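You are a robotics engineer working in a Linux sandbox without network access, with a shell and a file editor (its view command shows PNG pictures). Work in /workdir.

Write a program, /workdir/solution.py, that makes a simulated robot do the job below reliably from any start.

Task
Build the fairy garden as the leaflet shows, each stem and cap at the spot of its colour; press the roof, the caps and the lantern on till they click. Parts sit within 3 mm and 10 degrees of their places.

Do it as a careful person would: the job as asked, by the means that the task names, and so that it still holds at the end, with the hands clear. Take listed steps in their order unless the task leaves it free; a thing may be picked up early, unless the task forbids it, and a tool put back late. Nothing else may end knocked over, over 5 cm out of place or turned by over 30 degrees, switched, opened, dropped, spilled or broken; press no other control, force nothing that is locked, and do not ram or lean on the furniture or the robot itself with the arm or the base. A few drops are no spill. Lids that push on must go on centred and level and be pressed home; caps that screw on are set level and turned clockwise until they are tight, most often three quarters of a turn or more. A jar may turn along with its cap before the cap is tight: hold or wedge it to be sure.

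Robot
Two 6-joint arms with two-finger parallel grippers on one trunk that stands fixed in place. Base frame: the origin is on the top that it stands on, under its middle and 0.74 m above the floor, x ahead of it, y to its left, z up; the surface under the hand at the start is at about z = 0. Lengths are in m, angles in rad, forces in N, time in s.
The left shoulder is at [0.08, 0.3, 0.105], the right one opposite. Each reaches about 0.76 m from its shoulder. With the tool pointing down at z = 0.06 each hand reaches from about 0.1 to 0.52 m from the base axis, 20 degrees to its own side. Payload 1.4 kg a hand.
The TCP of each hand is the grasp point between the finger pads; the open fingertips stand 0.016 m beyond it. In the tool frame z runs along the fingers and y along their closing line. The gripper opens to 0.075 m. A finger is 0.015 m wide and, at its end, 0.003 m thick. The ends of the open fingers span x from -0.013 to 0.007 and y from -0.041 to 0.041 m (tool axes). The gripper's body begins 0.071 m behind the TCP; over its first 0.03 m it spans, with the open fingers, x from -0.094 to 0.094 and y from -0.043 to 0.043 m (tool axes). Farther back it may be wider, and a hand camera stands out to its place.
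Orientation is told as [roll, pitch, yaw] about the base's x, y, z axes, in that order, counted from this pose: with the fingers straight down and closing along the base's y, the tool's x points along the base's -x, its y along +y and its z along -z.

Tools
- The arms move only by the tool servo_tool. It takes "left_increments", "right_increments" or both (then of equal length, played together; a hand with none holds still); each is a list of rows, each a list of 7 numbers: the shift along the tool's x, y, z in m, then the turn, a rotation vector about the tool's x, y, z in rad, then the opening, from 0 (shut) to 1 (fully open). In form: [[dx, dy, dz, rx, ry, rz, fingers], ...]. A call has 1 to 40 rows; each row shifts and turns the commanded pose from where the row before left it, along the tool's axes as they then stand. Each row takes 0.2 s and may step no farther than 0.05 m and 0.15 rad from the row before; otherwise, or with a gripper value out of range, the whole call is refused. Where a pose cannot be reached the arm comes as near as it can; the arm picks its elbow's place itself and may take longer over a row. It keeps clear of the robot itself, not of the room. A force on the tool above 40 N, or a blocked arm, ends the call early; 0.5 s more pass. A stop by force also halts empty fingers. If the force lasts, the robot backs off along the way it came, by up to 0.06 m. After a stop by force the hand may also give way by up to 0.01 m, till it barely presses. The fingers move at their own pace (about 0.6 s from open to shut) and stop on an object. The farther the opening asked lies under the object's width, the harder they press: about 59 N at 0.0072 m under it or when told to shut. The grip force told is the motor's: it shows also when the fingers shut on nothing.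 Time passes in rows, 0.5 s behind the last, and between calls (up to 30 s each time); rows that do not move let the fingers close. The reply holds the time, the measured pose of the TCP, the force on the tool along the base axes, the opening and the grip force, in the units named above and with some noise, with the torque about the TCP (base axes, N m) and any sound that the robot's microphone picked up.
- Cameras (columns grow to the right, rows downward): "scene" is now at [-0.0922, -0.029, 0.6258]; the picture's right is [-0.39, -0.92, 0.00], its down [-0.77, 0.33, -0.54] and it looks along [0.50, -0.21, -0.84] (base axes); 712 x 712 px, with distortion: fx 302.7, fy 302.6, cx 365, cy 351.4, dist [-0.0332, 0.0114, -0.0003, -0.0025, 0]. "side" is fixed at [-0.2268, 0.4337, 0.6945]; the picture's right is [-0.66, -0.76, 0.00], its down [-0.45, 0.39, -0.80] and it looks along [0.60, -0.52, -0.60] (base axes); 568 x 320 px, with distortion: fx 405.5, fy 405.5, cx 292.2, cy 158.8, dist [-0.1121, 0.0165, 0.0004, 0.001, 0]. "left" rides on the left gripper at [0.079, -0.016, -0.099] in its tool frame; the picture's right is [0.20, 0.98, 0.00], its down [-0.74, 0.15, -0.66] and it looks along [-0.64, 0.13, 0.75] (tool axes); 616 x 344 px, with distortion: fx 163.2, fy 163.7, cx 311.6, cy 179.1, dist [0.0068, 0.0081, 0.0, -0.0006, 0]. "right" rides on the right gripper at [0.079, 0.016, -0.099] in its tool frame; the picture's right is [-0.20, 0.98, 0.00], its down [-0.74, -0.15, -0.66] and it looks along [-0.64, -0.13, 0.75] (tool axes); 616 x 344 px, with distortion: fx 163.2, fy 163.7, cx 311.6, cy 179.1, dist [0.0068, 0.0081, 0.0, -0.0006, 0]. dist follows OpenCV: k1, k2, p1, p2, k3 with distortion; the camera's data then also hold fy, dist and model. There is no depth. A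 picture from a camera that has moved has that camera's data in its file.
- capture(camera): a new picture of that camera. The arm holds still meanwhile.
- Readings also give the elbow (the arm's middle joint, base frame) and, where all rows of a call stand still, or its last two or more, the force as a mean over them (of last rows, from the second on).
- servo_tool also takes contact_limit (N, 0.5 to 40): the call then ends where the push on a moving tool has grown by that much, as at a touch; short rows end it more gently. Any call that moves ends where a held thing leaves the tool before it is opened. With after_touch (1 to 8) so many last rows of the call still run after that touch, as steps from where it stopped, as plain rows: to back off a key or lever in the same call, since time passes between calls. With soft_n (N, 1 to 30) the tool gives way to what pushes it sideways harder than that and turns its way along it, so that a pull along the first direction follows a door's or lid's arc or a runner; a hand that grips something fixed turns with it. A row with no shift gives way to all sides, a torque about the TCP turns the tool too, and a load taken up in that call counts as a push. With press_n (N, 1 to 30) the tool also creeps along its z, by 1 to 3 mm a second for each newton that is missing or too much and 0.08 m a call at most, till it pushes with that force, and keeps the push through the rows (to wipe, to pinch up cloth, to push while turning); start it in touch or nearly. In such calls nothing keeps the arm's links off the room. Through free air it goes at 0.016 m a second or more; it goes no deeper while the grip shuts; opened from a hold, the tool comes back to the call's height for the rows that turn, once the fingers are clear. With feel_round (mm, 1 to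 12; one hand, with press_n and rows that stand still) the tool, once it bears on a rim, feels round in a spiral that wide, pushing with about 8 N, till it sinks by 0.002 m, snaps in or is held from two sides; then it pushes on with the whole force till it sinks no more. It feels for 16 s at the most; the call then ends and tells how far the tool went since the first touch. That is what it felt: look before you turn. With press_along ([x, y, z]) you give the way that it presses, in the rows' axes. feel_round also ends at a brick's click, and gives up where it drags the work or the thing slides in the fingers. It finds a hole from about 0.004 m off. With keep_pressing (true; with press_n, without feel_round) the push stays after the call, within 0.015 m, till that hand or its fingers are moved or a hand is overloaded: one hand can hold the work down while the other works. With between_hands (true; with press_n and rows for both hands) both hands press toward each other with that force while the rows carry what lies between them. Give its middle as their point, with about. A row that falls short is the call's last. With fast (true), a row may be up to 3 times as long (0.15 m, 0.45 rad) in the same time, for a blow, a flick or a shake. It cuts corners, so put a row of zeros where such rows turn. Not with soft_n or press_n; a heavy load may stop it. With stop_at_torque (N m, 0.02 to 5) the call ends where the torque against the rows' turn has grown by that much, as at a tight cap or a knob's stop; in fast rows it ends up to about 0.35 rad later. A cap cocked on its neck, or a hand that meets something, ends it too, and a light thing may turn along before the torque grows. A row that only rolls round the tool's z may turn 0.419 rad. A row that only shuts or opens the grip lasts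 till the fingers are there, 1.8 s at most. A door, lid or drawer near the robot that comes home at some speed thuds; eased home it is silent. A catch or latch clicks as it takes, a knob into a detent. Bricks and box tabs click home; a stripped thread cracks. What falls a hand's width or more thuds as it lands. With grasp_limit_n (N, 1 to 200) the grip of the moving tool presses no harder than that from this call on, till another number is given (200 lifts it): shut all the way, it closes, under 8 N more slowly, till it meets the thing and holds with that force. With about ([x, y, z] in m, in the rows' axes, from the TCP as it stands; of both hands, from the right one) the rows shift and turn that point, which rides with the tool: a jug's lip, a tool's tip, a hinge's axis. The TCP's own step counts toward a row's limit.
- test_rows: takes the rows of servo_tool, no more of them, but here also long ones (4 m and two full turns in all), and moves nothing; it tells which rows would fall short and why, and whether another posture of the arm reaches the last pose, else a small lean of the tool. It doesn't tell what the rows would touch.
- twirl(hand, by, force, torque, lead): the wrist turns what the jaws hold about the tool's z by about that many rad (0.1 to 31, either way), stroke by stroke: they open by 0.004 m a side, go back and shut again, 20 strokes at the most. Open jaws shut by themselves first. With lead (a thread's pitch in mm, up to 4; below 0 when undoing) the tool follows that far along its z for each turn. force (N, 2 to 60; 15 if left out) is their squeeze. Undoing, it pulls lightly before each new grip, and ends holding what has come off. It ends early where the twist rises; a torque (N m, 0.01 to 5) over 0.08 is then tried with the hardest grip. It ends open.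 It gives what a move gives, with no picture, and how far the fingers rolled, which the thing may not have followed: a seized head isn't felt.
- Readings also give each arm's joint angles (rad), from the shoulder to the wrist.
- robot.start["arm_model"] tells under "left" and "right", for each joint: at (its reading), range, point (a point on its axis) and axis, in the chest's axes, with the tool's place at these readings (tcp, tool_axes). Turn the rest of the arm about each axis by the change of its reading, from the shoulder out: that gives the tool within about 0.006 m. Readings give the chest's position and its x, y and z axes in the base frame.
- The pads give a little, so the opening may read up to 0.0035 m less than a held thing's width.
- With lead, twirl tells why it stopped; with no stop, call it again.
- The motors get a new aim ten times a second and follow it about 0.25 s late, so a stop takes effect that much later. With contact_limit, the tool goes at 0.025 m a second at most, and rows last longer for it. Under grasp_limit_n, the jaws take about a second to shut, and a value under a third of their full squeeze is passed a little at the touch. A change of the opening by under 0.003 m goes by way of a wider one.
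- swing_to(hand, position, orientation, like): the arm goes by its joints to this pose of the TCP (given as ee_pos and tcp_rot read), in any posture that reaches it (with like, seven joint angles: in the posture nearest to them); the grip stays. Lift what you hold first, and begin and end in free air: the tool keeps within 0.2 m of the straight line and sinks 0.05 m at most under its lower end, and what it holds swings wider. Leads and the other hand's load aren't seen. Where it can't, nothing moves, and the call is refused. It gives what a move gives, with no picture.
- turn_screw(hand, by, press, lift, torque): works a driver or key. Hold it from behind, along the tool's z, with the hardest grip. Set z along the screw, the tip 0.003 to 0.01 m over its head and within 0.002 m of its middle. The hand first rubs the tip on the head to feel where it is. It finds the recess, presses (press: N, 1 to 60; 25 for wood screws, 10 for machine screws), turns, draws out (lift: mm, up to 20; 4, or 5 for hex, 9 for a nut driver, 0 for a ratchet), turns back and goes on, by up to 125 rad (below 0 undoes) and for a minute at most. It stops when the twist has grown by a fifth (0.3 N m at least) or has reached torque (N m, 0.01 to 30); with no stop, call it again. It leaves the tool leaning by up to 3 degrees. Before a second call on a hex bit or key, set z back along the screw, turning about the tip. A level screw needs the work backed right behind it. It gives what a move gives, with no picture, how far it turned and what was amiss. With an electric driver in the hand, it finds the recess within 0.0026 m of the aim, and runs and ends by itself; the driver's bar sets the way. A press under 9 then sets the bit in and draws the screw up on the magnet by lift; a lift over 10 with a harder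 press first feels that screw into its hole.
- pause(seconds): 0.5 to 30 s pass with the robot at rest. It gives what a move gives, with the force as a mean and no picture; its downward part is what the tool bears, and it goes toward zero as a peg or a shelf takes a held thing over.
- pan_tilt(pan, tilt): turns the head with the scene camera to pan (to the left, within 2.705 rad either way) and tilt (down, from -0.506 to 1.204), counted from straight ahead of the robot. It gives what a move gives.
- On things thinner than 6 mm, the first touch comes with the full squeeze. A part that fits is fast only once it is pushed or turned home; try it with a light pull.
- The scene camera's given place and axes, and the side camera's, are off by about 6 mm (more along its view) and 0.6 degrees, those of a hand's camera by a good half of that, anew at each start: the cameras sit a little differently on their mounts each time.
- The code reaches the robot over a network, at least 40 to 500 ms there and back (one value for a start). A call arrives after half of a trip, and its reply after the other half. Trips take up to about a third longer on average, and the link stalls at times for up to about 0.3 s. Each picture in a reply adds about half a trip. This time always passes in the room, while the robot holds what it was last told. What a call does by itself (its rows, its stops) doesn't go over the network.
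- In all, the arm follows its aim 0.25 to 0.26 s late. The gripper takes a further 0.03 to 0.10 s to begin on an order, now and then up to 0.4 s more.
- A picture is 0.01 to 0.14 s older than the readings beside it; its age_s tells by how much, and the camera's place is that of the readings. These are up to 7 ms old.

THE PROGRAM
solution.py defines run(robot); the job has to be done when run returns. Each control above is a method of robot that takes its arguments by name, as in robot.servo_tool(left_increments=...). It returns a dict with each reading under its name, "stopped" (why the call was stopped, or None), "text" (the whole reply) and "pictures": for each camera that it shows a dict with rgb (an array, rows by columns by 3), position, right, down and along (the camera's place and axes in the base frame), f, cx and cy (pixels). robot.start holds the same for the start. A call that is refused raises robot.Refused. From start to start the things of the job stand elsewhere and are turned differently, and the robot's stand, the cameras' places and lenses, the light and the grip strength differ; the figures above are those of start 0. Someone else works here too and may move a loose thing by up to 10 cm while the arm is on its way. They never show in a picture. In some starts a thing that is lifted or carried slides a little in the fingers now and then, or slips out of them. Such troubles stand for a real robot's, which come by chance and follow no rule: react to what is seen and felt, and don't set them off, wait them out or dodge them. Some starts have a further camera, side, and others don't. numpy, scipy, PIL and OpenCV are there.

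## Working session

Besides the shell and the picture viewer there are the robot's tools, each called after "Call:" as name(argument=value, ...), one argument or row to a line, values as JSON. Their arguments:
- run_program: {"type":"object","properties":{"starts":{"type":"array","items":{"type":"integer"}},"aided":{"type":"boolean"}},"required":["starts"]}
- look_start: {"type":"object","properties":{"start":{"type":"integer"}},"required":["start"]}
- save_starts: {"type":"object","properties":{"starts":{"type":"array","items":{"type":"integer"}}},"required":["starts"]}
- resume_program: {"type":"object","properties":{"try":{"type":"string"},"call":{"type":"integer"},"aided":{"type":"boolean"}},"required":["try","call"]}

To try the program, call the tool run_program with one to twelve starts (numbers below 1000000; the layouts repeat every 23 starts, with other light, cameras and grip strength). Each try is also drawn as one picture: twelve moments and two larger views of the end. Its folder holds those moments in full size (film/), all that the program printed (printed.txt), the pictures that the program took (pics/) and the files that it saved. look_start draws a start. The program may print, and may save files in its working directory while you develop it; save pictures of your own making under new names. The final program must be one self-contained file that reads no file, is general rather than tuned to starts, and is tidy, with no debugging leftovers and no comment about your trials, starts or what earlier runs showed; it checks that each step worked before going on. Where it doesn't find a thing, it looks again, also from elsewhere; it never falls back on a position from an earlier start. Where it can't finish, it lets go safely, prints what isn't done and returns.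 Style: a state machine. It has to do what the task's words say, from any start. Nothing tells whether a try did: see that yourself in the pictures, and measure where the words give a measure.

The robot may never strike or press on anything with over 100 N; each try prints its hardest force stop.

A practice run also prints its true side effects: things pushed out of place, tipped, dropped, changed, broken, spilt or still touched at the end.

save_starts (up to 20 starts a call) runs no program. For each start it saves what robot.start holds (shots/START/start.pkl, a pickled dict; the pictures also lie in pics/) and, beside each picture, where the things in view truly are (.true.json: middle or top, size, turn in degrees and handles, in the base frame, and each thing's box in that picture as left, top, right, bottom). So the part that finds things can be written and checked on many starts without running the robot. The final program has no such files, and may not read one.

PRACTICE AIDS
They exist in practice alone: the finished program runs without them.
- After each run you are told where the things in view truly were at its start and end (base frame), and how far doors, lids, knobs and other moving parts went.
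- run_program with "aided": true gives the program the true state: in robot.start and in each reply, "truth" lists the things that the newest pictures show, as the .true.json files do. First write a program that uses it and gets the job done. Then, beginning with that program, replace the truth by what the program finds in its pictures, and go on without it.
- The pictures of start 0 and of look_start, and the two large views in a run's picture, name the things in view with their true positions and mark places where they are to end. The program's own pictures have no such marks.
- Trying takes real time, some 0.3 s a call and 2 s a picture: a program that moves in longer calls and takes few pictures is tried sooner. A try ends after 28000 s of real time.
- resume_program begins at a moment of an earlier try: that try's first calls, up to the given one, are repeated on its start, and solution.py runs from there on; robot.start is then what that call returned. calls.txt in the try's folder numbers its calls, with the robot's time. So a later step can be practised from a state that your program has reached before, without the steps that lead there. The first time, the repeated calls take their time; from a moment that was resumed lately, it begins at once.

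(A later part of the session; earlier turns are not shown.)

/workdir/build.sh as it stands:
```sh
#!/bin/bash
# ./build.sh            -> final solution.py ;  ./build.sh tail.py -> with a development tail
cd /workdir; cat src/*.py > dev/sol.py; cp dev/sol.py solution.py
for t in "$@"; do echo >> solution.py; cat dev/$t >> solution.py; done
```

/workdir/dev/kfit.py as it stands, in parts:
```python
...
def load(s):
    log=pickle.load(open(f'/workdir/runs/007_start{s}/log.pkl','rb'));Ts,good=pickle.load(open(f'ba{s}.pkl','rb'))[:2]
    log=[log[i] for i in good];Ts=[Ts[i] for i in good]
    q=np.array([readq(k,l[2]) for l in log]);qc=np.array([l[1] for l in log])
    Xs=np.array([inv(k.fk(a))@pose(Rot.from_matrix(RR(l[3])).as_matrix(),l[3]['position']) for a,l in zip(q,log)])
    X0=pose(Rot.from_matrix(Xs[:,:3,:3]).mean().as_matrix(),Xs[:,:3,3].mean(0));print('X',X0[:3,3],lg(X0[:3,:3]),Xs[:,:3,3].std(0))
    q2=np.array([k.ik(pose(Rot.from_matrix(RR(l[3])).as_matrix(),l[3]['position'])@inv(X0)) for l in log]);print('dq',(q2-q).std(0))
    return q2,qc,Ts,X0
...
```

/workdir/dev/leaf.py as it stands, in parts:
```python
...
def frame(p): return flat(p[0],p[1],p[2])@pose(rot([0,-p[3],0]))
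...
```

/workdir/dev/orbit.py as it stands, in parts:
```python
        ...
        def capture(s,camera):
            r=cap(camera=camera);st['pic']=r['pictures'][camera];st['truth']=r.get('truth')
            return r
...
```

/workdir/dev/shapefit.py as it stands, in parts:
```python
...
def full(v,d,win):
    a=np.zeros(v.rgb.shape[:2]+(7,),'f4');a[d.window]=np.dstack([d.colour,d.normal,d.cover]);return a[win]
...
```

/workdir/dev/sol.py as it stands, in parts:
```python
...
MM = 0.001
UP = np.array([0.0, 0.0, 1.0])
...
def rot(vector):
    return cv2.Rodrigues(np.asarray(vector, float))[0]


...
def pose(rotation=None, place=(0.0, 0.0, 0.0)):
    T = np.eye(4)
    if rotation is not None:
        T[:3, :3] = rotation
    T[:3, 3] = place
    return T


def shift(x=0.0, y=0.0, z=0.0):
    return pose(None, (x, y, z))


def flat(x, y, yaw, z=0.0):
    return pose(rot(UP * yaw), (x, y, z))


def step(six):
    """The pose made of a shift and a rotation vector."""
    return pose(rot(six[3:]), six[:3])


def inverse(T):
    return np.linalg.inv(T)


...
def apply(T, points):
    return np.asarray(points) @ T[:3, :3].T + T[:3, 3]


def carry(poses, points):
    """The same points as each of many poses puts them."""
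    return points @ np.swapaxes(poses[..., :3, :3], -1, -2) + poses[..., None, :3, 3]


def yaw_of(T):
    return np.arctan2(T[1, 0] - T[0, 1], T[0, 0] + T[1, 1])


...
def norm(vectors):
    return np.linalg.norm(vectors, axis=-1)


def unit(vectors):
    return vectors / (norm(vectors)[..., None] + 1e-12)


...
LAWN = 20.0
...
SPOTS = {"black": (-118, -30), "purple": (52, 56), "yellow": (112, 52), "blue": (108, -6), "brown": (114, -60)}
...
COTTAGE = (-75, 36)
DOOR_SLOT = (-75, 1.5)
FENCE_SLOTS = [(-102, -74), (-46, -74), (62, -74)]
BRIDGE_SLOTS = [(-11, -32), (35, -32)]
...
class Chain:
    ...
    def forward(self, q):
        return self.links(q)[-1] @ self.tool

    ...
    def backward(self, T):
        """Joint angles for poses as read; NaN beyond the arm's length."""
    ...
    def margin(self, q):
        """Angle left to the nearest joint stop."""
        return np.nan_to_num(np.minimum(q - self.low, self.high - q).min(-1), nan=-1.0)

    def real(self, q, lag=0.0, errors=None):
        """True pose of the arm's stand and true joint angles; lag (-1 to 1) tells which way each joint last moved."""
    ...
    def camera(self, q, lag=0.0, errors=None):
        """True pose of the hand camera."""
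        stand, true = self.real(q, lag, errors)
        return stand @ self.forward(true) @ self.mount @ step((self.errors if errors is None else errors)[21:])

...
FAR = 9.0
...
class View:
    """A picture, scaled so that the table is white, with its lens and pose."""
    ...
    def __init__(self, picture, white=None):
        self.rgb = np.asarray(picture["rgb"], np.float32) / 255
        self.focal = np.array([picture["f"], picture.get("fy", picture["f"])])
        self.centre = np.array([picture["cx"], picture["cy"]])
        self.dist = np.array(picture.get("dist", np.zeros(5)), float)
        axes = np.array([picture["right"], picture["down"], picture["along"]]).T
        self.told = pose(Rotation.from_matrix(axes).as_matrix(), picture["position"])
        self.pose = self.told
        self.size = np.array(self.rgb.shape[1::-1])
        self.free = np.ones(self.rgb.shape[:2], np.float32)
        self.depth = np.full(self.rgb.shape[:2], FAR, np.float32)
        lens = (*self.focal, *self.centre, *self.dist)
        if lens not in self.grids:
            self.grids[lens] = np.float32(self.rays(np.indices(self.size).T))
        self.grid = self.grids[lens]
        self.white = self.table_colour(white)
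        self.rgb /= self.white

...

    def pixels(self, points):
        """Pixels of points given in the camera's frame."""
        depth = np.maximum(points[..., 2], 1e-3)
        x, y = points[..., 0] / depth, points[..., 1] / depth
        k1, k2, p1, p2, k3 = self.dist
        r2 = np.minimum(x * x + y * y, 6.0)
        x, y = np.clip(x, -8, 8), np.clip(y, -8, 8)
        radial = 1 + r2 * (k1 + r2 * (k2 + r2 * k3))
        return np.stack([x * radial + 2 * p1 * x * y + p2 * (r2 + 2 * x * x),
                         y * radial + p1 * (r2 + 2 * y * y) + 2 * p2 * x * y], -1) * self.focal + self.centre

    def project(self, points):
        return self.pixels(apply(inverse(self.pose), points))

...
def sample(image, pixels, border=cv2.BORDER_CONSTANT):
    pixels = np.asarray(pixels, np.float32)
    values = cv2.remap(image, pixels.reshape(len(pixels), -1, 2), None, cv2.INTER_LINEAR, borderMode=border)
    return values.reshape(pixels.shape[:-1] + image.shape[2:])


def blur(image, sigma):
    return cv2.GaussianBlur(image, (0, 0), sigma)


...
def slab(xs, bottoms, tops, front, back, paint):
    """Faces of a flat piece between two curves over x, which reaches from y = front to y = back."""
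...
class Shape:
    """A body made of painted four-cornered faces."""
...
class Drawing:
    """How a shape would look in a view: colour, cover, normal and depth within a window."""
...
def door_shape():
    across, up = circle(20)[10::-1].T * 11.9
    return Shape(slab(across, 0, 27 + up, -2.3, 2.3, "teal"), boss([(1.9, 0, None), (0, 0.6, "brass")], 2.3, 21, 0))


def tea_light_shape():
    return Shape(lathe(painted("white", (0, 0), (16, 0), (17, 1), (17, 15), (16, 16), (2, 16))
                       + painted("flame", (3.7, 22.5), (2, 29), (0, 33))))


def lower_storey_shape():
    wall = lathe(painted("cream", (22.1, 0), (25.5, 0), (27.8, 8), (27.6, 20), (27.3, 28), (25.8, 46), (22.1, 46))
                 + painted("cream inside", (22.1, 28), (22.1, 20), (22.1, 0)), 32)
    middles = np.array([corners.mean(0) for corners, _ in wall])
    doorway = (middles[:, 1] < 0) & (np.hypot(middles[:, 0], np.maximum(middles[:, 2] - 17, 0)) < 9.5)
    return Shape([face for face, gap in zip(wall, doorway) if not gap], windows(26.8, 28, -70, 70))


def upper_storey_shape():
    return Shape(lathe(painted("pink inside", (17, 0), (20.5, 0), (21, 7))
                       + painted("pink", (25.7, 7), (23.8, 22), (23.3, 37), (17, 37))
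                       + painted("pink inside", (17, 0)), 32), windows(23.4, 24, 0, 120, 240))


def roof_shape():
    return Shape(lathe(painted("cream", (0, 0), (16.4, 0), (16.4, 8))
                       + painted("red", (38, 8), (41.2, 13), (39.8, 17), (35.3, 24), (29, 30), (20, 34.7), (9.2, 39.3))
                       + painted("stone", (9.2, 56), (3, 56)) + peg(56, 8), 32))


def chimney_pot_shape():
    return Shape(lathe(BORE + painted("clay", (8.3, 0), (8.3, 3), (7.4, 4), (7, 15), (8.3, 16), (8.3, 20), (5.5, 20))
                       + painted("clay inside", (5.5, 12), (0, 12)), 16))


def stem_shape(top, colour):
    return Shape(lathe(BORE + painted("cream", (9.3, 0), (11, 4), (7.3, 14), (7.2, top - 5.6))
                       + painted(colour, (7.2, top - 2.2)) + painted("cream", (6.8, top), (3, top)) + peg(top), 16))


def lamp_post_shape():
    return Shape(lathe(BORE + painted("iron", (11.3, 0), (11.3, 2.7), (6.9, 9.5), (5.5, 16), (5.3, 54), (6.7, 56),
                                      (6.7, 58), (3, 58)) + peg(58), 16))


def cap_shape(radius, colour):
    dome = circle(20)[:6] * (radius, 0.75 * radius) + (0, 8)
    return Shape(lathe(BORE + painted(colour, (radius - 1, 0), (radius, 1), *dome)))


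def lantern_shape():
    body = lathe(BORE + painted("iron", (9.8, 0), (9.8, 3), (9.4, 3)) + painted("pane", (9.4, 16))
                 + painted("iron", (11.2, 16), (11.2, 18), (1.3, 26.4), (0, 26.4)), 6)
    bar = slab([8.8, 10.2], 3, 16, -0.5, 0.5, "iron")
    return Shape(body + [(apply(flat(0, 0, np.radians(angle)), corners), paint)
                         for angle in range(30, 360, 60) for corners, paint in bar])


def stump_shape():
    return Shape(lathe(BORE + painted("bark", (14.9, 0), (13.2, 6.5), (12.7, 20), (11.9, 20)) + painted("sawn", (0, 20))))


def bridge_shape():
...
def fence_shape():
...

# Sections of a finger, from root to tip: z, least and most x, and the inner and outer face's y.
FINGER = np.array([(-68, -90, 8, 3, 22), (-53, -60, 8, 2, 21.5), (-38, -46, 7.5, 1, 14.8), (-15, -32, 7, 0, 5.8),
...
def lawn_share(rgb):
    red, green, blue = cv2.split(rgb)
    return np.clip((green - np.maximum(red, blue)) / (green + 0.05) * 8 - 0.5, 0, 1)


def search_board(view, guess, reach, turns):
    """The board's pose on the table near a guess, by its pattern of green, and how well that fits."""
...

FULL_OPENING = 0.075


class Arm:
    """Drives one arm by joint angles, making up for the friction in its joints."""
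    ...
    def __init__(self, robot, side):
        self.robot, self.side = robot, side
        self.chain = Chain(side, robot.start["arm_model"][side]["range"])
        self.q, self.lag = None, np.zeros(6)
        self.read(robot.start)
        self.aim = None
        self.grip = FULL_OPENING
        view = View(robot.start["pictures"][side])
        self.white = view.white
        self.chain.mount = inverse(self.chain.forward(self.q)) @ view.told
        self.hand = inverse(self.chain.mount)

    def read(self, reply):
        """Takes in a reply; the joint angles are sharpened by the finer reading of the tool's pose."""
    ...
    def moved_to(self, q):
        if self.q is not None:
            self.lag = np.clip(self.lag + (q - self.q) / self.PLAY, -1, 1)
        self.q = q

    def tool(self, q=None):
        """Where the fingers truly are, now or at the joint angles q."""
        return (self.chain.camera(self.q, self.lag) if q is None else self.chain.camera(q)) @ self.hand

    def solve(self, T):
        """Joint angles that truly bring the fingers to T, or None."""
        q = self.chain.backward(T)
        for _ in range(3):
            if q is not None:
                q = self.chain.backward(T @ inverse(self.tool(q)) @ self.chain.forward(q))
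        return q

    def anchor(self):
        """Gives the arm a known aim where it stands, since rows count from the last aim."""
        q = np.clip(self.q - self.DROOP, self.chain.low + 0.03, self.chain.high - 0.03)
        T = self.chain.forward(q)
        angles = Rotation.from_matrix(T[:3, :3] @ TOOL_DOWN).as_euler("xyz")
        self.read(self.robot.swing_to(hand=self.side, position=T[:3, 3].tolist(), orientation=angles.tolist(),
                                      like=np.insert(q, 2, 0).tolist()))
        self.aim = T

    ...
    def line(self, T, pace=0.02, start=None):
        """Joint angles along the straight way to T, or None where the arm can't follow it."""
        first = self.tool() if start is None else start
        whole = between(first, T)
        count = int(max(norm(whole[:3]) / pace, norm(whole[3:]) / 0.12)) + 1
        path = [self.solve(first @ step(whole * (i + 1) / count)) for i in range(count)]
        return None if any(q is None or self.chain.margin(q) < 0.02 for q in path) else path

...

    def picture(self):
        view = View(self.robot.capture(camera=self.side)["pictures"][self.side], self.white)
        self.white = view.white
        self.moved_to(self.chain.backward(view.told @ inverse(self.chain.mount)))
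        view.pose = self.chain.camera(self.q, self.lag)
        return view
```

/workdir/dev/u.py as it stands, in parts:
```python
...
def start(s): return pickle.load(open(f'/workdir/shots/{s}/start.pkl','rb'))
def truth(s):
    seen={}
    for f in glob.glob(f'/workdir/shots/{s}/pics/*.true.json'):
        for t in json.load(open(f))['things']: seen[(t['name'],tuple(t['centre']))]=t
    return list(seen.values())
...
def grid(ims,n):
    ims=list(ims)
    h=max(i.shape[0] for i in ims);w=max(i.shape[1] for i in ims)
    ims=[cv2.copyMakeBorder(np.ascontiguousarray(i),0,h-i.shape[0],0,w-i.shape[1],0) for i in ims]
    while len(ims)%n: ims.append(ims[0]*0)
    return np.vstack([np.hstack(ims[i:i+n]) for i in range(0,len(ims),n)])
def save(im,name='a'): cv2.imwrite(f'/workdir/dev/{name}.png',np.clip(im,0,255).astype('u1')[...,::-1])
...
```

```bash
cd /workdir && cat > src/42_room.py <<'E'

# ---------------------------------------------------------------- the room

class Solid:
    """An obstacle: a box that stands on the pose T, swollen sideways by `radius`."""

    def __init__(self, T, half_x, half_y, radius, top, bottom=0.0):
        self.pose = T @ shift(z=(top + bottom) / 2)
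        self.back = inverse(self.pose)
        self.half, self.radius = np.array([half_x, half_y, (top - bottom) / 2]), radius
        self.extent = abs(T[:3, :3]) @ (self.half + [radius, radius, 0])

    def distance(self, points):
        x, y, z = np.moveaxis(abs(apply(self.back, points)) - self.half, -1, 0)
        side = np.hypot(np.maximum(x, 0), np.maximum(y, 0)) + np.minimum(np.maximum(x, y), 0) - self.radius
        return np.hypot(np.maximum(side, 0), np.maximum(z, 0)) + np.minimum(np.maximum(side, z), 0)


def distances(points, solids, reach):
    """How far each point lies from the nearest solid or the table, up to `reach` (one value a column)."""
    result = np.minimum(points[..., 2], reach)
    low, high = points.min(0) - reach[:, None], points.max(0) + reach[:, None]
    for solid in solids:
        near = ((low < solid.pose[:3, 3] + solid.extent) & (high > solid.pose[:3, 3] - solid.extent)).all(1)
        if near.any():
            result[:, near] = np.minimum(result[:, near], solid.distance(points[:, near]))
    return result


ROBOT_BODY = [Solid(shift(), 0, 0, 0.03, 0.7), Solid(shift(), 0, 0, 0.066, 0.055)] + [
    Solid(shift(0.06, y), *size) for y in (-0.3, 0.3) for size in ((0.036, 0.1, 0.012, 0.03), (0.036, 0.036, 0.012, 0.075))]

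LEAFLET_LEAN = pose(rot([0, -1.1, 0]))
LEAFLET_LAWNS = np.array([(220, 152), (202, 45), (198, -58), (194, -160), (118, -50), (118, -150),
                          (35, 154), (34, 52), (40, -50), (44, -150)])


def scan(view, image, points, weights, xs, ys, yaws):
    """The pose on the table at which the weighted points gather the most from an image, and that sum."""
    places = np.stack(np.meshgrid(xs, ys, 0.0), -1).reshape(-1, 1, 3)
    scores = np.array([sample(image, view.project(places + apply(flat(0, 0, yaw), points))) @ weights for yaw in yaws])
    turn, place = np.unravel_index(scores.argmax(), scores.shape)
    return flat(*places[place, 0, :2], yaws[turn]), scores.max()


def find_leaflet(view, board):
    """The leaning leaflet behind the garden base, found by the lawns that are drawn on it."""
    offsets = np.array([(0, -25), (0, 5), (0, 25), (0, -51), (0, 51), (40, 0)])
    points = apply(LEAFLET_LEAN, np.pad((LEAFLET_LAWNS[:, None] + offsets).reshape(-1, 2), ((0, 0), (0, 1))) * MM)
    weights = np.tile([1, 1, 1, -0.5, -0.5, -2], len(LEAFLET_LAWNS)) / 30
    image = blur(lawn_share(view.rgb), 2) * view.free
    T, span = shift(board[0, 3] + 0.27, board[1, 3]), np.linspace(-1, 1, 25)
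    for reach in (0.18, 0.03):
        T, score = scan(view, image, points, weights, T[0, 3] + span * reach, T[1, 3] + span * reach,
                        yaw_of(T) + span[::2] * 2 * reach)
    return T if score > 0.05 else None


def find_wall(view, board):
    """The wall or table edge on the right, found by the dark seam at its foot."""
    light = np.log(view.rgb.mean(2) + 0.02)
    image = np.clip(light - cv2.medianBlur(np.uint8(np.clip(light * 80 + 200, 0, 255)), 15) / 80 + 2.5, -0.1, 0.03)
    image = np.float32(image * cv2.erode(view.free * (light > -1.0), np.ones((5, 5))))
    points = np.linspace((-0.3, 0, 0), (0.3, 0, 0), 100)
    T, score = scan(view, image, points, np.full(100, -0.01), [0.25], board[1, 3] - np.arange(0.2, 0.8, 0.002),
                    np.linspace(-0.1, 0.1, 21))
    return T if score > 0.015 else None
E
./build.sh; cd dev; export OMP_NUM_THREADS=1 OPENBLAS_NUM_THREADS=1; cat > t2.py <<'E'
from u import *
from sol import *
import time
ims=[]
for s in range(23):
    t=time.time();v=View(start(s)['pictures']['scene'])
    B,sc=search_board(v,flat(.3,-.2,-np.pi/2),.35,np.radians(np.arange(-40,41,4)));t1=time.time()
    tb=[t for t in truth(s) if t['name']=='garden base'][0]
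    L=find_leaflet(v,B);W=find_wall(v,B)
    f=lambda T:None if T is None else np.r_[T[:2,3],yaw_of(T)].round(3)
    print(s,(f(B)-np.r_[tb['centre'][:2],np.radians(tb['yaw'])]).round(3),round(sc,2),f(L),f(W),None if W is None else round(W[1,3]-B[1,3],3),round(t1-t,2),round(time.time()-t1,2))
    im=np.ascontiguousarray(v.rgb*190)
    if L is not None: cv2.polylines(im,[v.project(apply(L@LEAFLET_LEAN,[(0,.21,0),(0,-.21,0),(.297,-.21,0),(.297,.21,0)])).astype('i4')],True,(255,0,0))
    if W is not None: cv2.polylines(im,[v.project(apply(W,[(-.3,0,0),(0,0,0),(.3,0,0)])).astype('i4')],False,(255,0,0))
    ims.append(cv2.resize(im[90:510,150:700],None,fx=.6,fy=.6,interpolation=cv2.INTER_AREA))
save(grid(ims,6))
E
python t2.py
```

```text
0 [0.004 0.008 0.   ] 0.75 [ 0.526 -0.171  0.08 ] [ 0.25  -0.577  0.   ] -0.396 0.75 0.11
1 [0.005 0.004 0.017] 0.73 [ 0.524 -0.17  -0.11 ] [ 0.25  -0.686  0.01 ] -0.406 0.65 0.11
2 [ 0.003 -0.001 -0.   ] 0.78 [ 0.514 -0.297 -0.07 ] [ 0.25  -0.743  0.01 ] -0.398 0.62 0.1
3 [-0.003  0.001  0.018] 0.76 [ 0.521 -0.135  0.05 ] [ 0.25  -0.496 -0.02 ] -0.414 0.61 0.11
4 [-0.001  0.004  0.017] 0.74 [ 0.516 -0.282 -0.05 ] [ 0.25  -0.684  0.   ] -0.4 0.54 0.11
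5 [ 0.017 -0.022  0.018] 0.69 [ 0.543 -0.302  0.11 ] [ 0.25  -0.633 -0.02 ] -0.416 0.62 0.11
6 [ 0.     0.002 -0.018] 0.77 [ 0.508 -0.079 -0.02 ] [ 0.25  -0.496 -0.01 ] -0.412 0.6 0.11
7 [ 0.007  0.    -0.018] 0.73 [ 0.546 -0.321 -0.05 ] [ 0.25  -0.746  0.   ] -0.41 0.67 0.11
8 [ 0.002 -0.009 -0.035] 0.73 [ 0.473 -0.296  0.01 ] [ 0.25  -0.658  0.   ] -0.402 0.65 0.11
9 [ 0.005  0.01  -0.   ] 0.53 [ 0.503 -0.335 -0.06 ] [ 0.25 -0.78  0.  ] -0.4 0.65 0.11
10 [ 0.007 -0.002 -0.018] 0.76 [ 0.531 -0.229  0.08 ] [ 0.25  -0.696  0.   ] -0.41 0.62 0.11
11 [-0.002  0.006 -0.   ] 0.77 [ 0.536 -0.38   0.   ] [ 0.25  -0.744  0.01 ] -0.412 0.62 0.11
12 [ 0.002 -0.002  0.018] 0.77 [ 0.535 -0.27  -0.03 ] [ 0.25 -0.7  -0.01] -0.408 0.68 0.11
13 [-0.005  0.01   0.   ] 0.54 [ 0.402 -0.464  0.42 ] [ 0.25  -0.778  0.01 ] -0.404 0.63 0.1
14 [ 0.008 -0.005 -0.017] 0.77 [ 0.538 -0.13   0.06 ] [ 0.25  -0.609 -0.01 ] -0.414 0.63 0.1
15 [ 0.007 -0.01   0.017] 0.71 [ 0.528 -0.329  0.06 ] [ 0.25  -0.714 -0.01 ] -0.418 0.61 0.11
16 [-0.009  0.012  0.   ] 0.74 [ 0.503 -0.394  0.04 ] [ 0.25  -0.675  0.01 ] -0.396 0.62 0.11
17 [-0.008 -0.008 -0.034] 0.53 [ 0.517 -0.451  0.12 ] [ 0.25  -0.801  0.01 ] -0.41 0.63 0.11
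18 [ 0.001  0.006 -0.017] 0.53 [ 0.502 -0.351 -0.07 ] [ 0.25  -0.792  0.01 ] -0.416 0.62 0.11
19 [-0.007  0.011  0.   ] 0.76 [ 0.504 -0.332  0.05 ] [ 0.25  -0.679  0.02 ] -0.402 0.62 0.1
20 [-0.003 -0.004  0.035] 0.74 [ 0.525 -0.238  0.08 ] [ 0.25 -0.7   0.01] -0.402 0.61 0.1
21 [-0.008  0.004  0.018] 0.77 [ 0.521 -0.178  0.08 ] [ 0.25  -0.591 -0.02 ] -0.416 0.65 0.12
22 [ 0.008 -0.01  -0.034] 0.75 [ 0.509 -0.287  0.06 ] [ 0.25  -0.706 -0.01 ] -0.402 0.59 0.11
```

View /workdir/dev/a.png

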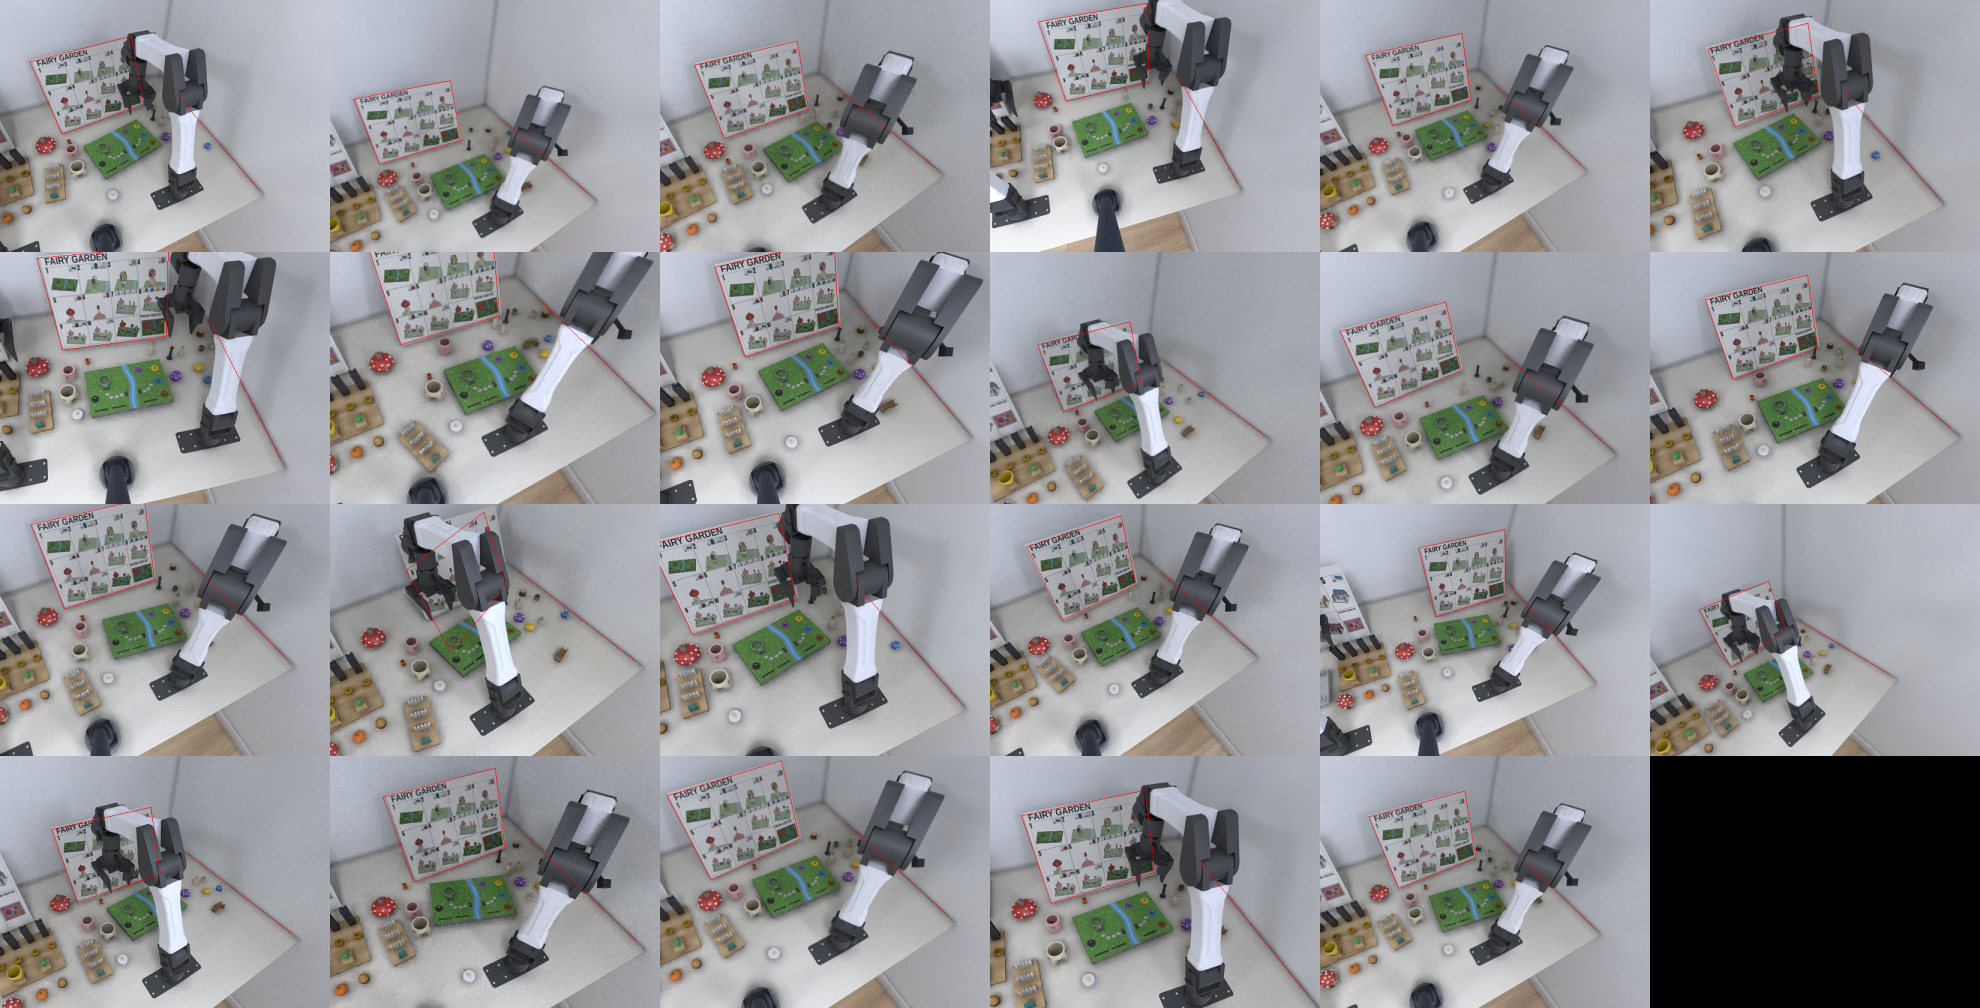

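```bash
cd /workdir && ls runs/010_start19 runs/010_start19/pics | head -20; ls runs/010_start19/pics | wc -l; du -sh runs; df -h . | tail -1; head -c 1500 runs/010_start19/calls.txt; cd dev; python - <<'E'
from u import *
log=pickle.load(open('orb19.pkl','rb'));print(len(log))
import glob
f=sorted(glob.glob('../runs/010_start19/pics/*right.png'))
for g in f[:3]: print(g,abs(cv2.imread(g)[...,::-1].astype(int)-log[0]['pic']['rgb']).max())
s=start(0);print({k:(v if k not in('pictures','arm_model','text') else '') for k,v in s.items()});print({k:v for k,v in s['pictures']['right'].items() if k!='rgb'})
E
```

```text
runs/010_start19:
calls.txt
film
film.png
log.pkl
pics
printed.txt
solution.py

runs/010_start19/pics:
000_left.json
000_left.png
000_right.json
000_right.png
000_scene.json
000_scene.png
000_side.json
000_side.png
004_right.json
004_right.png
522
954M	runs
/dev/vda        252G  3.0G   79G   4% /
1 1.5 s swing_to
2 5.5 s servo_tool
3 5.9 s capture
4 9.0 s servo_tool
5 9.4 s capture
6 13.9 s servo_tool
7 14.2 s capture
8 17.1 s servo_tool
9 17.4 s capture
10 21.5 s servo_tool
11 21.8 s capture
12 25.1 s servo_tool
13 25.4 s capture
14 27.9 s servo_tool
15 28.2 s capture
16 30.0 s swing_to
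17 33.4 s servo_tool
18 37.9 s servo_tool
19 41.7 s servo_tool
20 42.1 s capture
21 44.4 s servo_tool
22 45.9 s servo_tool
23 46.2 s capture
24 47.6 s servo_tool
25 48.6 s swing_to
26 49.7 s servo_tool
27 50.0 s capture
28 51.3 s swing_to
29 55.0 s servo_tool
30 55.4 s capture
31 57.4 s servo_tool
32 59.4 s servo_tool
33 63.3 s servo_tool
34 65.3 s servo_tool
35 67.4 s servo_tool
36 67.7 s capture
37 70.3 s servo_tool
38 70.6 s capture
39 72.0 s servo_tool
40 74.3 s servo_tool
41 78.8 s servo_tool
42 79.1 s capture
43 82.5 s servo_tool
44 82.8 s capture
45 85.5 s servo_tool
46 85.8 s capture
47 88.6 s servo_tool
48 88.9 s capture
49 91.7 s servo_tool
50 92.1 s capture
51 94.7 s servo_tool
52 95.0 s capture
53 98.0 s servo_tool
54 98.3 s capture
55 102.9 s servo_tool
56 103.3 s capture
57 105.3 s servo_tool
58 107.5 s servo_tool
59 109.8 s servo_tool
60 111.2 s servo_tool
61 112.6 s servo_tool
62 114.9 s servo_tool
63 116.9 s servo_tool
64 120.7 s servo_tool
65 122.7 s servo_tool
66 124.6 s servo_tool
67 126.8 s servo_tool
68 128.1 s servo_tool
69 129.9 s servo_tool
70 131.7 s servo_tool
71 135.7 s servo_tool
72 138.5 s servo_tool
73 138.8 s capture
74 141.1 s servo_tool
75 142.5 s ser257
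../runs/010_start19/pics/000_right.png 176
../runs/010_start19/pics/004_right.png 0
../runs/010_start19/pics/006_right.png 180
{'stopped': None, 'text': '', 'clock': 0.0, 'left_ee_pos': [0.3982, 0.2926, 0.1132], 'left_tcp_rot': [-0.016, 0.007, 0.002], 'left_contact_force': [-0.9, 0.1, 0.4], 'left_moment': [-0.02, -0.05, 0.04], 'left_opening': 0.075, 'left_grasp_force': 0.0, 'left_joint angles': [0.012, 0.436, 0.0, 1.339, 1.372, 1.555, 0.014], 'left_elbow': [0.1921, 0.2981, 0.3442], 'right_ee_pos': [0.3978, -0.2938, 0.1219], 'right_tcp_rot': [0.014, 0.018, -0.009], 'right_contact_force': [-0.3, 0.4, -0.6], 'right_moment': [0.05, -0.01, -0.01], 'right_opening': 0.075, 'right_grasp_force': 0.1, 'right_joint angles': [0.009, 0.449, 0.0, 1.288, 1.421, 1.557, 0.017], 'right_elbow': [0.1951, -0.2989, 0.3429], 'chest position': [-0.0001, -0.0, 0.105], 'chest axes': [[1.0, 0.0, 0.0], [0.0, 1.0, 0.0], [0.0, 0.0, 1.0]], 'head pan, tilt': [-0.405, 0.997], 'pictures': '', 'arm_model': ''}
{'position': array([ 0.3209, -0.2779,  0.2238]), 'right': array([0.2105, 0.9776, 0.0091]), 'down': array([ 0.7493, -0.1673,  0.6409]), 'along': array([ 0.628 , -0.1281, -0.7676]), 'f': 163.2, 'cx': 311.6, 'cy': 179.1, 'fy': 163.7, 'dist': array([ 0.0068,  0.0081,  0.    , -0.0006,  0.    ]), 'model': 'radial', 'age_s': 0.052}
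```

```bash
cd /workdir && python - <<'E'
p='src/36_kit.py';s=open(p).read()
a=s.index('# Sections of a finger')
s=s[:a].rstrip()+'\n\n'
open(p,'w').write(s)
E
cat > src/46_body.py <<'E'


# ---------------------------------------------------------------- the arm's body

FULL_OPENING = 0.075

# Sections of a finger, from root to tip: z, least and most x, and the inner and outer face's y.
FINGER = np.array([(-68, -90, 8, 3, 22), (-53, -60, 8, 2, 21.5), (-38, -46, 7.5, 1, 14.8), (-15, -32, 7, 0, 5.8),
                   (0, -20, 6.5, 0, 3.6), (13, -8, 6, 0, 1.8), (15.5, -4.5, 4.5, 0, 1.3)])

# Balls that fill the links at the zero posture: link, x, z and radius.
LINK_BALLS = [(1, 80, z, 36) for z in (190, 235, 280, 325)] + [(2, 80, 375, 58), (2, 140, 425, 42)] + [
    (2, x, 429, 33) for x in (190, 235, 280)] + [(2, 325, 429, 42), (3, 360, 470, 34), (3, 399, 482, 36)]


def hand_shape(opening):
    """The fingers and the gripper's body, which hide a part of the hand camera's view."""
    faces = slab([-96, -40, 0, 13], -101, -62, -46, 46, "finger") + slab([-76, -12], -135, -101, -33, 33, "finger")
    for side in (-1, 1):
        cuts = [np.array([(x, side * (opening / 2 / MM + y), z) for x, y in
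                          ((back, inner), (front, inner), (front, outer), (back, outer))])[::side]
                for z, back, front, inner, outer in [(-76, -90, 11, -25, 22), (-58, -90, 11, -25, 22), *FINGER[1:]]]
        faces += [(np.array([a[i - 1], a[i], b[i], b[i - 1]]), "finger") for a, b in zip(cuts, cuts[1:]) for i in range(4)]
    return Shape(faces)


def hand_balls(opening, sign):
    """Balls (x, y, z, radius) that fill the hand and the room it needs, in the tool's frame."""
    balls = []
    for z in (14, 7, 0, -8, -16, -25, -35, -45, -58):
        back, front, inner, outer = (np.interp(z, FINGER[:, 0], column) for column in FINGER[:, 1:].T)
        radius = max(outer - inner, 3) / 2
        balls += [(x, side * (opening / 2 / MM + inner + radius), z, radius + 2) for side in (-1, 1)
                  for x in np.linspace(back + radius, front - radius, int((front - back) / (8 + radius)) + 2)]
    balls += [(x, y, -79, 16) for x in range(-84, 1, 21) for y in (-33, -11, 11, 33)]
    balls += [(-44, 0, -110, 39), (-44, 0, -150, 39)]
    balls += [(86 - 2 * a + 7.4 * b, sign * (17 + 9.8 * a + 1.5 * b), -108 + 6.6 * b, 20) for a in (-1, 1) for b in (-1, 1)]
    return np.array(balls) * MM


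class Body:
    """Where the parts of an arm are, and ways for it between obstacles."""

    LIFTS = np.array([(-0.12, 0, 0), (-0.3, 0, 0), (-0.3, 0.15, 0.1), (-0.15, -0.2, 0.15), (-0.6, 0.1, 0.1),
                      (-0.7, 0.5, 0.1), (0, -0.45, 0.1), (-0.45, -0.3, 0.2)])

    def __init__(self, chain):
        self.chain = chain
        self.random = np.random.default_rng(0)

    def balls(self, q, opening, load=None):
        """Middles (one row a posture) and radii of the balls of the links, the hand and what it holds."""
        stand, true = self.chain.real(np.reshape(q, (-1, 6)))
        links = self.chain.links(true)
        hand = hand_balls(opening, self.chain.sign)
        hand = hand if load is None else np.r_[hand, load]
        middles = [carry(stand @ links[link], np.array([[x * MM, self.chain.foot[1], z * MM]])) for link, x, z, _ in LINK_BALLS]
        middles.append(carry(stand @ links[-1] @ self.chain.tool, hand[:, :3]))
        return np.concatenate(middles, 1), np.r_[[(ball[3] + 6) * MM for ball in LINK_BALLS], hand[:, 3]]

    def room(self, q, solids, opening, load=None, enough=0.03):
        """The least gap round the arm in each posture; -1 where the joints can't get there."""
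        shape, q = np.shape(q)[:-1], np.reshape(q, (-1, 6))
        gaps = np.full(len(q), -1.0)
        valid = np.flatnonzero(self.chain.margin(q) > 0.025)
        for first in range(0, len(valid), 60):
            some = valid[first:first + 60]
            middles, radii = self.balls(q[some], opening, load)
            gap = distances(middles + UP * 0.004, solids, radii + enough)
            hand, upper = middles[:, len(LINK_BALLS):], unit(middles[:, 1:2] - middles[:, :1])
            along = np.clip(((hand - middles[:, :1]) * upper).sum(2, keepdims=True), -0.085, 0.13)
            gap[:, len(LINK_BALLS):] = np.minimum(gap[:, len(LINK_BALLS):], norm(hand - middles[:, :1] - along * upper) - 0.04)
            gaps[some] = (gap - radii).min(1)
        return gaps.reshape(shape)

    def route(self, start, goal, solids, opening, load=None, wanted=0.012):
        """Postures that lead from start to goal by straight ways in joint space, or None."""
        lifts = np.pad(self.LIFTS, ((0, 0), (1, 2)))
        nodes = np.r_[[start, goal], start + lifts, goal + lifts, (start + goal) / 2 + lifts]
        nodes = np.r_[nodes, self.random.choice(nodes, 40) + self.random.normal(0, [0.3, 0.2, 0.2, 0.2, 0.3, 0.6], (40, 6))]
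        nodes[2:] = np.clip(nodes[2:], self.chain.low + 0.06, self.chain.high - 0.06)
        nodes[0] = np.clip(start, self.chain.low + 0.03, self.chain.high - 0.03)
        gaps = self.room(nodes, solids, opening, load, wanted)
        nodes = nodes[(np.arange(len(nodes)) < 2) | (gaps > 0.8 * wanted)]
        lengths = norm((nodes[:, None] - nodes) * [0.35, 0.35, 0.3, 0.2, 0.17, 0.12])
        costs, tried = lengths + 0.03, set()
        for _ in range(60):
            total, before = dijkstra(costs, indices=0, return_predecessors=True)
            way = [1]
            while way[0]:
                way.insert(0, before[way[0]])
            new = [edge for edge in zip(way, way[1:]) if edge not in tried]
            if not new:
                return list(nodes[way[1:]]) if total[1] < 100 else None
            for a, b in new:
                shares = np.linspace(0, 1, int(lengths[a, b] / 0.012) + 2)
                need = np.minimum.reduce([wanted + 0 * shares, gaps[0] + 0.2 * shares * lengths[a, b] + (a != 0),
                                          gaps[1] + 0.2 * (1 - shares) * lengths[a, b] + (b != 1)])
                gap = self.room(nodes[a] + shares[:, None] * (nodes[b] - nodes[a]), solids, opening, load, wanted)
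                blocked = (gap < np.minimum(need - 0.003, 0.25 * wanted)).any()
                costs[a, b] += 100 * (max((need - gap).max() - 0.001, 0) + blocked)
                tried.add((a, b))
        return None
E
python - <<'E'
p='/workdir/src/50_arm.py';s=open(p).read()
s=s.replace('FULL_OPENING = 0.075\n\n\n','')
s=s.replace('''        self.q, self.lag = None''','''        self.body = Body(self.chain)
        self.q, self.lag = None''')
s=s.replace('''        self.hand = inverse(self.chain.mount)
''','''        self.hand = inverse(self.chain.mount)
        self.sightings = []
''')
a=s.index('    def solve');b=s.index('    def anchor')
s=s[:a]+'''    def solve(self, T):
        """Joint angles that truly bring the fingers to T (one pose or many); NaN out of reach."""
        q = self.chain.backward(T)
        for _ in range(3):
            known = np.nan_to_num(q)
            q = self.chain.backward(T @ inverse(self.tool(known)) @ self.chain.forward(known)) + 0 * q[..., 1:2]
        return q

'''+s[b:]
s=s.replace('''        path = [self.solve(first @ step(whole * (i + 1) / count)) for i in range(count)]
        return None if any(q is None or self.chain.margin(q) < 0.02 for q in path) else path''','''        path = self.solve(np.array([first @ step(whole * (i + 1) / count) for i in range(count)]))
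        return list(path) if self.chain.margin(path).min() > 0 else None''')
a=s.index('    def picture')
s=s[:a]+'''    def picture(self):
        """A new view of the hand camera, with what the hand hides marked in it."""
        view = View(self.robot.capture(camera=self.side)["pictures"][self.side], self.white)
        self.white = view.white
        self.moved_to(self.chain.backward(view.told @ inverse(self.chain.mount)))
        view.q, view.lag = self.q, self.lag
        view.pose = self.chain.camera(self.q, self.lag)
        hand = Drawing(view, hand_shape(self.opening), view.pose @ self.hand, 3, fine=1)
        view.bare[hand.window] = cv2.erode(hand.depth, np.ones((5, 5)))
        view.hide([])
        return view
'''
open(p,'w').write(s)
p='/workdir/src/30_view.py';s=open(p).read()
s=s.replace('''        self.free = np.ones(self.rgb.shape[:2], np.float32)
        self.depth = np.full(self.rgb.shape[:2], FAR, np.float32)
''','''        self.bare = np.full(self.rgb.shape[:2], FAR, np.float32)
        self.hide([])
''')
s=s.replace('''    def pixels(self, points):''','''    def hide(self, clouds):
        """Notes what stands in the way besides the robot: the hull of each cloud of points."""
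        self.depth = self.bare.copy()
        for points in sorted((apply(inverse(self.pose), cloud) for cloud in clouds), key=lambda p: -norm(p.mean(0))):
            if points[:, 2].min() > 0.01:
                hull = cv2.convexHull(np.int32(self.pixels(points) * 16))
                cv2.fillConvexPoly(self.depth, hull, float(points[:, 2].mean()), 8, 4)
        self.depth = np.minimum(self.depth, self.bare)
        self.free = np.float32(self.depth == FAR)

    def pixels(self, points):''')
open(p,'w').write(s)
E
./build.sh; cd dev;  export OMP_NUM_THREADS=1 OPENBLAS_NUM_THREADS=1; cat > t3.py <<'E'
from u import *
from sol import *
import time
log=pickle.load(open('orb19.pkl','rb'));ims=[]
for tag in('cal','held lower','held tall','over fence','near stump','over roof'):
    e=[e for e in log if e['tag']==tag][-1];v=View(e['pic']);v.pose=e['cam'];t=time.time()
    hand=Drawing(v,hand_shape(e['opening']),v.pose@e['hand'],3,fine=1);v.bare[hand.window]=cv2.erode(hand.depth,np.ones((5,5)));v.hide([]);print(time.time()-t,e['opening'])
    im=v.rgb*200;im[cv2.morphologyEx(v.free,cv2.MORPH_GRADIENT,np.ones((2,2)))>0]=(255,0,0);ims.append(im[::-1,::-1])
save(grid(ims,2))
E
python t3.py
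```

```text
0.0052623748779296875 0.075
0.0039632320404052734 0.0553
0.003296375274658203 0.0224
0.003244161605834961 0.0433
0.003392457962036133 0.0456
0.003237485885620117 0.0179
```

View /workdir/dev/a.png

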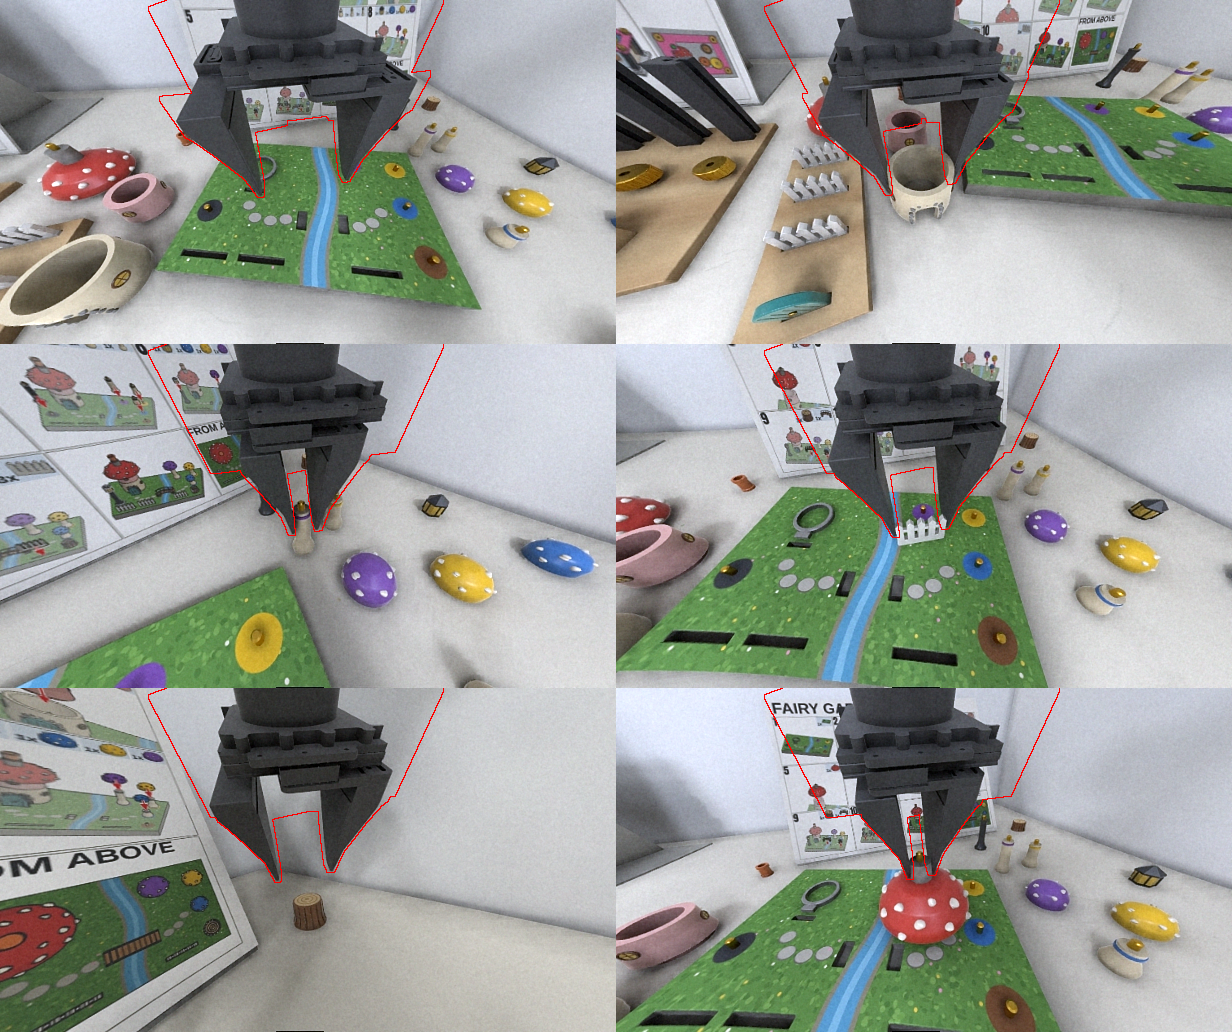

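```bash
cd /workdir && python - <<'E'
p='src/46_body.py';s=open(p).read()
s=s.replace('''slab([-96, -40, 0, 13], -101, -62, -46, 46, "finger") + slab([-76, -12], -135, -101, -33, 33, "finger")''','''slab([-82, -40, -5], -101, -66, -43, 43, "finger") + slab([-76, -13], -135, -101, -31, 31, "finger")''')
s=s.replace('''[(-76, -90, 11, -25, 22), (-58, -90, 11, -25, 22), *FINGER[1:]]''','''[(-76, -80, 8, 0, 22), *FINGER]''')
open(p,'w').write(s)
E
cat > src/38_parts.py <<'E'

# ---------------------------------------------------------------- the parts and their places

ALL_ROUND = range(0, 360, 15)
SLOT_DEPTH = 8
RACK_FLOOR = 0.005


class Part:
    """One part of the kit, and what is known of it.

    place: x, y and height over the lawn of its underside, once it is seated.
    lead: how far above that it first meets its peg, ring or slot.
    grips: the turns (degrees) in which the fingers may close on it, its width there, and the fingertips' height.
    period: the turn (degrees) after which it looks the same; 0 if it is round.
    """

    def __init__(self, name, shape, paints, place, lead, grips, period=0, on=None, clicks=False, racked=False):
        self.name, self.shape, self.paints, self.grips = name, shape, paints, grips
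        self.goal = shift(place[0] * MM, place[1] * MM, (LAWN + place[2]) * MM)
        self.lead, self.period, self.on, self.clicks, self.racked = lead * MM, period, on, clicks, racked
        corners = shape.corners.reshape(-1, 3)
        self.cloud = corners[np.unique((corners / 0.005).round(), axis=0, return_index=True)[1]]
        self.height, self.radius = corners[:, 2].max(), norm(corners[:, :2]).max()
        self.middle = UP * self.height / 2
        self.pose, self.placed, self.attempts = None, False, 0

    def solids(self, T):
        if self.racked or self.period == 180:
            return [Solid(T, *self.shape.corners.max((0, 1))[:2], 0, self.height)]
        heights, radii = self.shape.corners[..., 2], norm(self.shape.corners[..., :2])
        slim = radii[heights > 0.6 * self.height].max()
        return [Solid(T, 0, 0, self.radius, heights[radii > slim + MM].max(initial=0) + 0.004), Solid(T, 0, 0, slim, self.height)]


def kit():
    """The parts in the leaflet's order."""
    def round_grip(width, tips):
        return [(ALL_ROUND, width, tips)]

    door = Part("door", door_shape(), ["teal"], (*DOOR_SLOT, -SLOT_DEPTH), SLOT_DEPTH,
                [((0, 180), 23.8, 13), ((90, 270), 4.6, 16)], period=360, racked=True)
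    light = Part("tea light", tea_light_shape(), ["white", "flame"], (*COTTAGE, 0), 6, round_grip(34, 7.5))
    lower = Part("lower storey", lower_storey_shape(), ["cream", "cream inside"], (*COTTAGE, 0), 6,
                 round_grip(55, 18), period=360)
    upper = Part("upper storey", upper_storey_shape(), ["pink", "pink inside"], (*COTTAGE, 39), 7,
                 round_grip(48, 17), period=360, on=lower)
    roof = Part("roof", roof_shape(), ["red"], (*COTTAGE, 68), 8, round_grip(18.4, 42), on=upper, clicks=True)
    pot = Part("chimney pot", chimney_pot_shape(), ["clay", "clay inside"], (*COTTAGE, 124), 8, round_grip(16.6, 4), on=roof)
    post = Part("lamp post", lamp_post_shape(), ["iron"], (*SPOTS["black"], 0), 10, round_grip(13, 30))
    stems, tops = [], [Part("lantern", lantern_shape(), ["iron", "pane"], (*SPOTS["black"], 58), 7,
                            [(range(0, 360, 60), 19.4, 4)], period=60, on=post, clicks=True)]
    for size, top, colour, radius in (("tall", 52, "purple", 20), ("medium", 38, "yellow", 17.5), ("short", 24, "blue", 15)):
        stems.append(Part(size + " stem", stem_shape(top, colour), ["cream"], (*SPOTS[colour], 0), 10, round_grip(15, top / 2)))
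        tops.append(Part(colour + " cap", cap_shape(radius, colour), [colour], (*SPOTS[colour], top), 7,
                         round_grip(2 * radius, 1.5), on=stems[-1], clicks=True))
    stump = Part("stump", stump_shape(), ["bark", "sawn"], (*SPOTS["brown"], 0), 10, round_grip(26.5, 6))
    bridge = Part("bridge", bridge_shape(), ["wood", "rail"], (*np.mean(BRIDGE_SLOTS, 0), -SLOT_DEPTH), SLOT_DEPTH,
                  [((0, 180), 20, 12)], period=180)
    fences = [Part("fence", fence_shape(), ["white"], (*slot, -SLOT_DEPTH), SLOT_DEPTH,
                   [((0, 180), 43.4, 12), ((90, 270), 4.6, 12)], period=180, racked=True) for slot in FENCE_SLOTS]
    return [door, light, lower, upper, roof, pot, post, *stems, *tops, stump, bridge, *fences]

E
```

```text
(no output)
```

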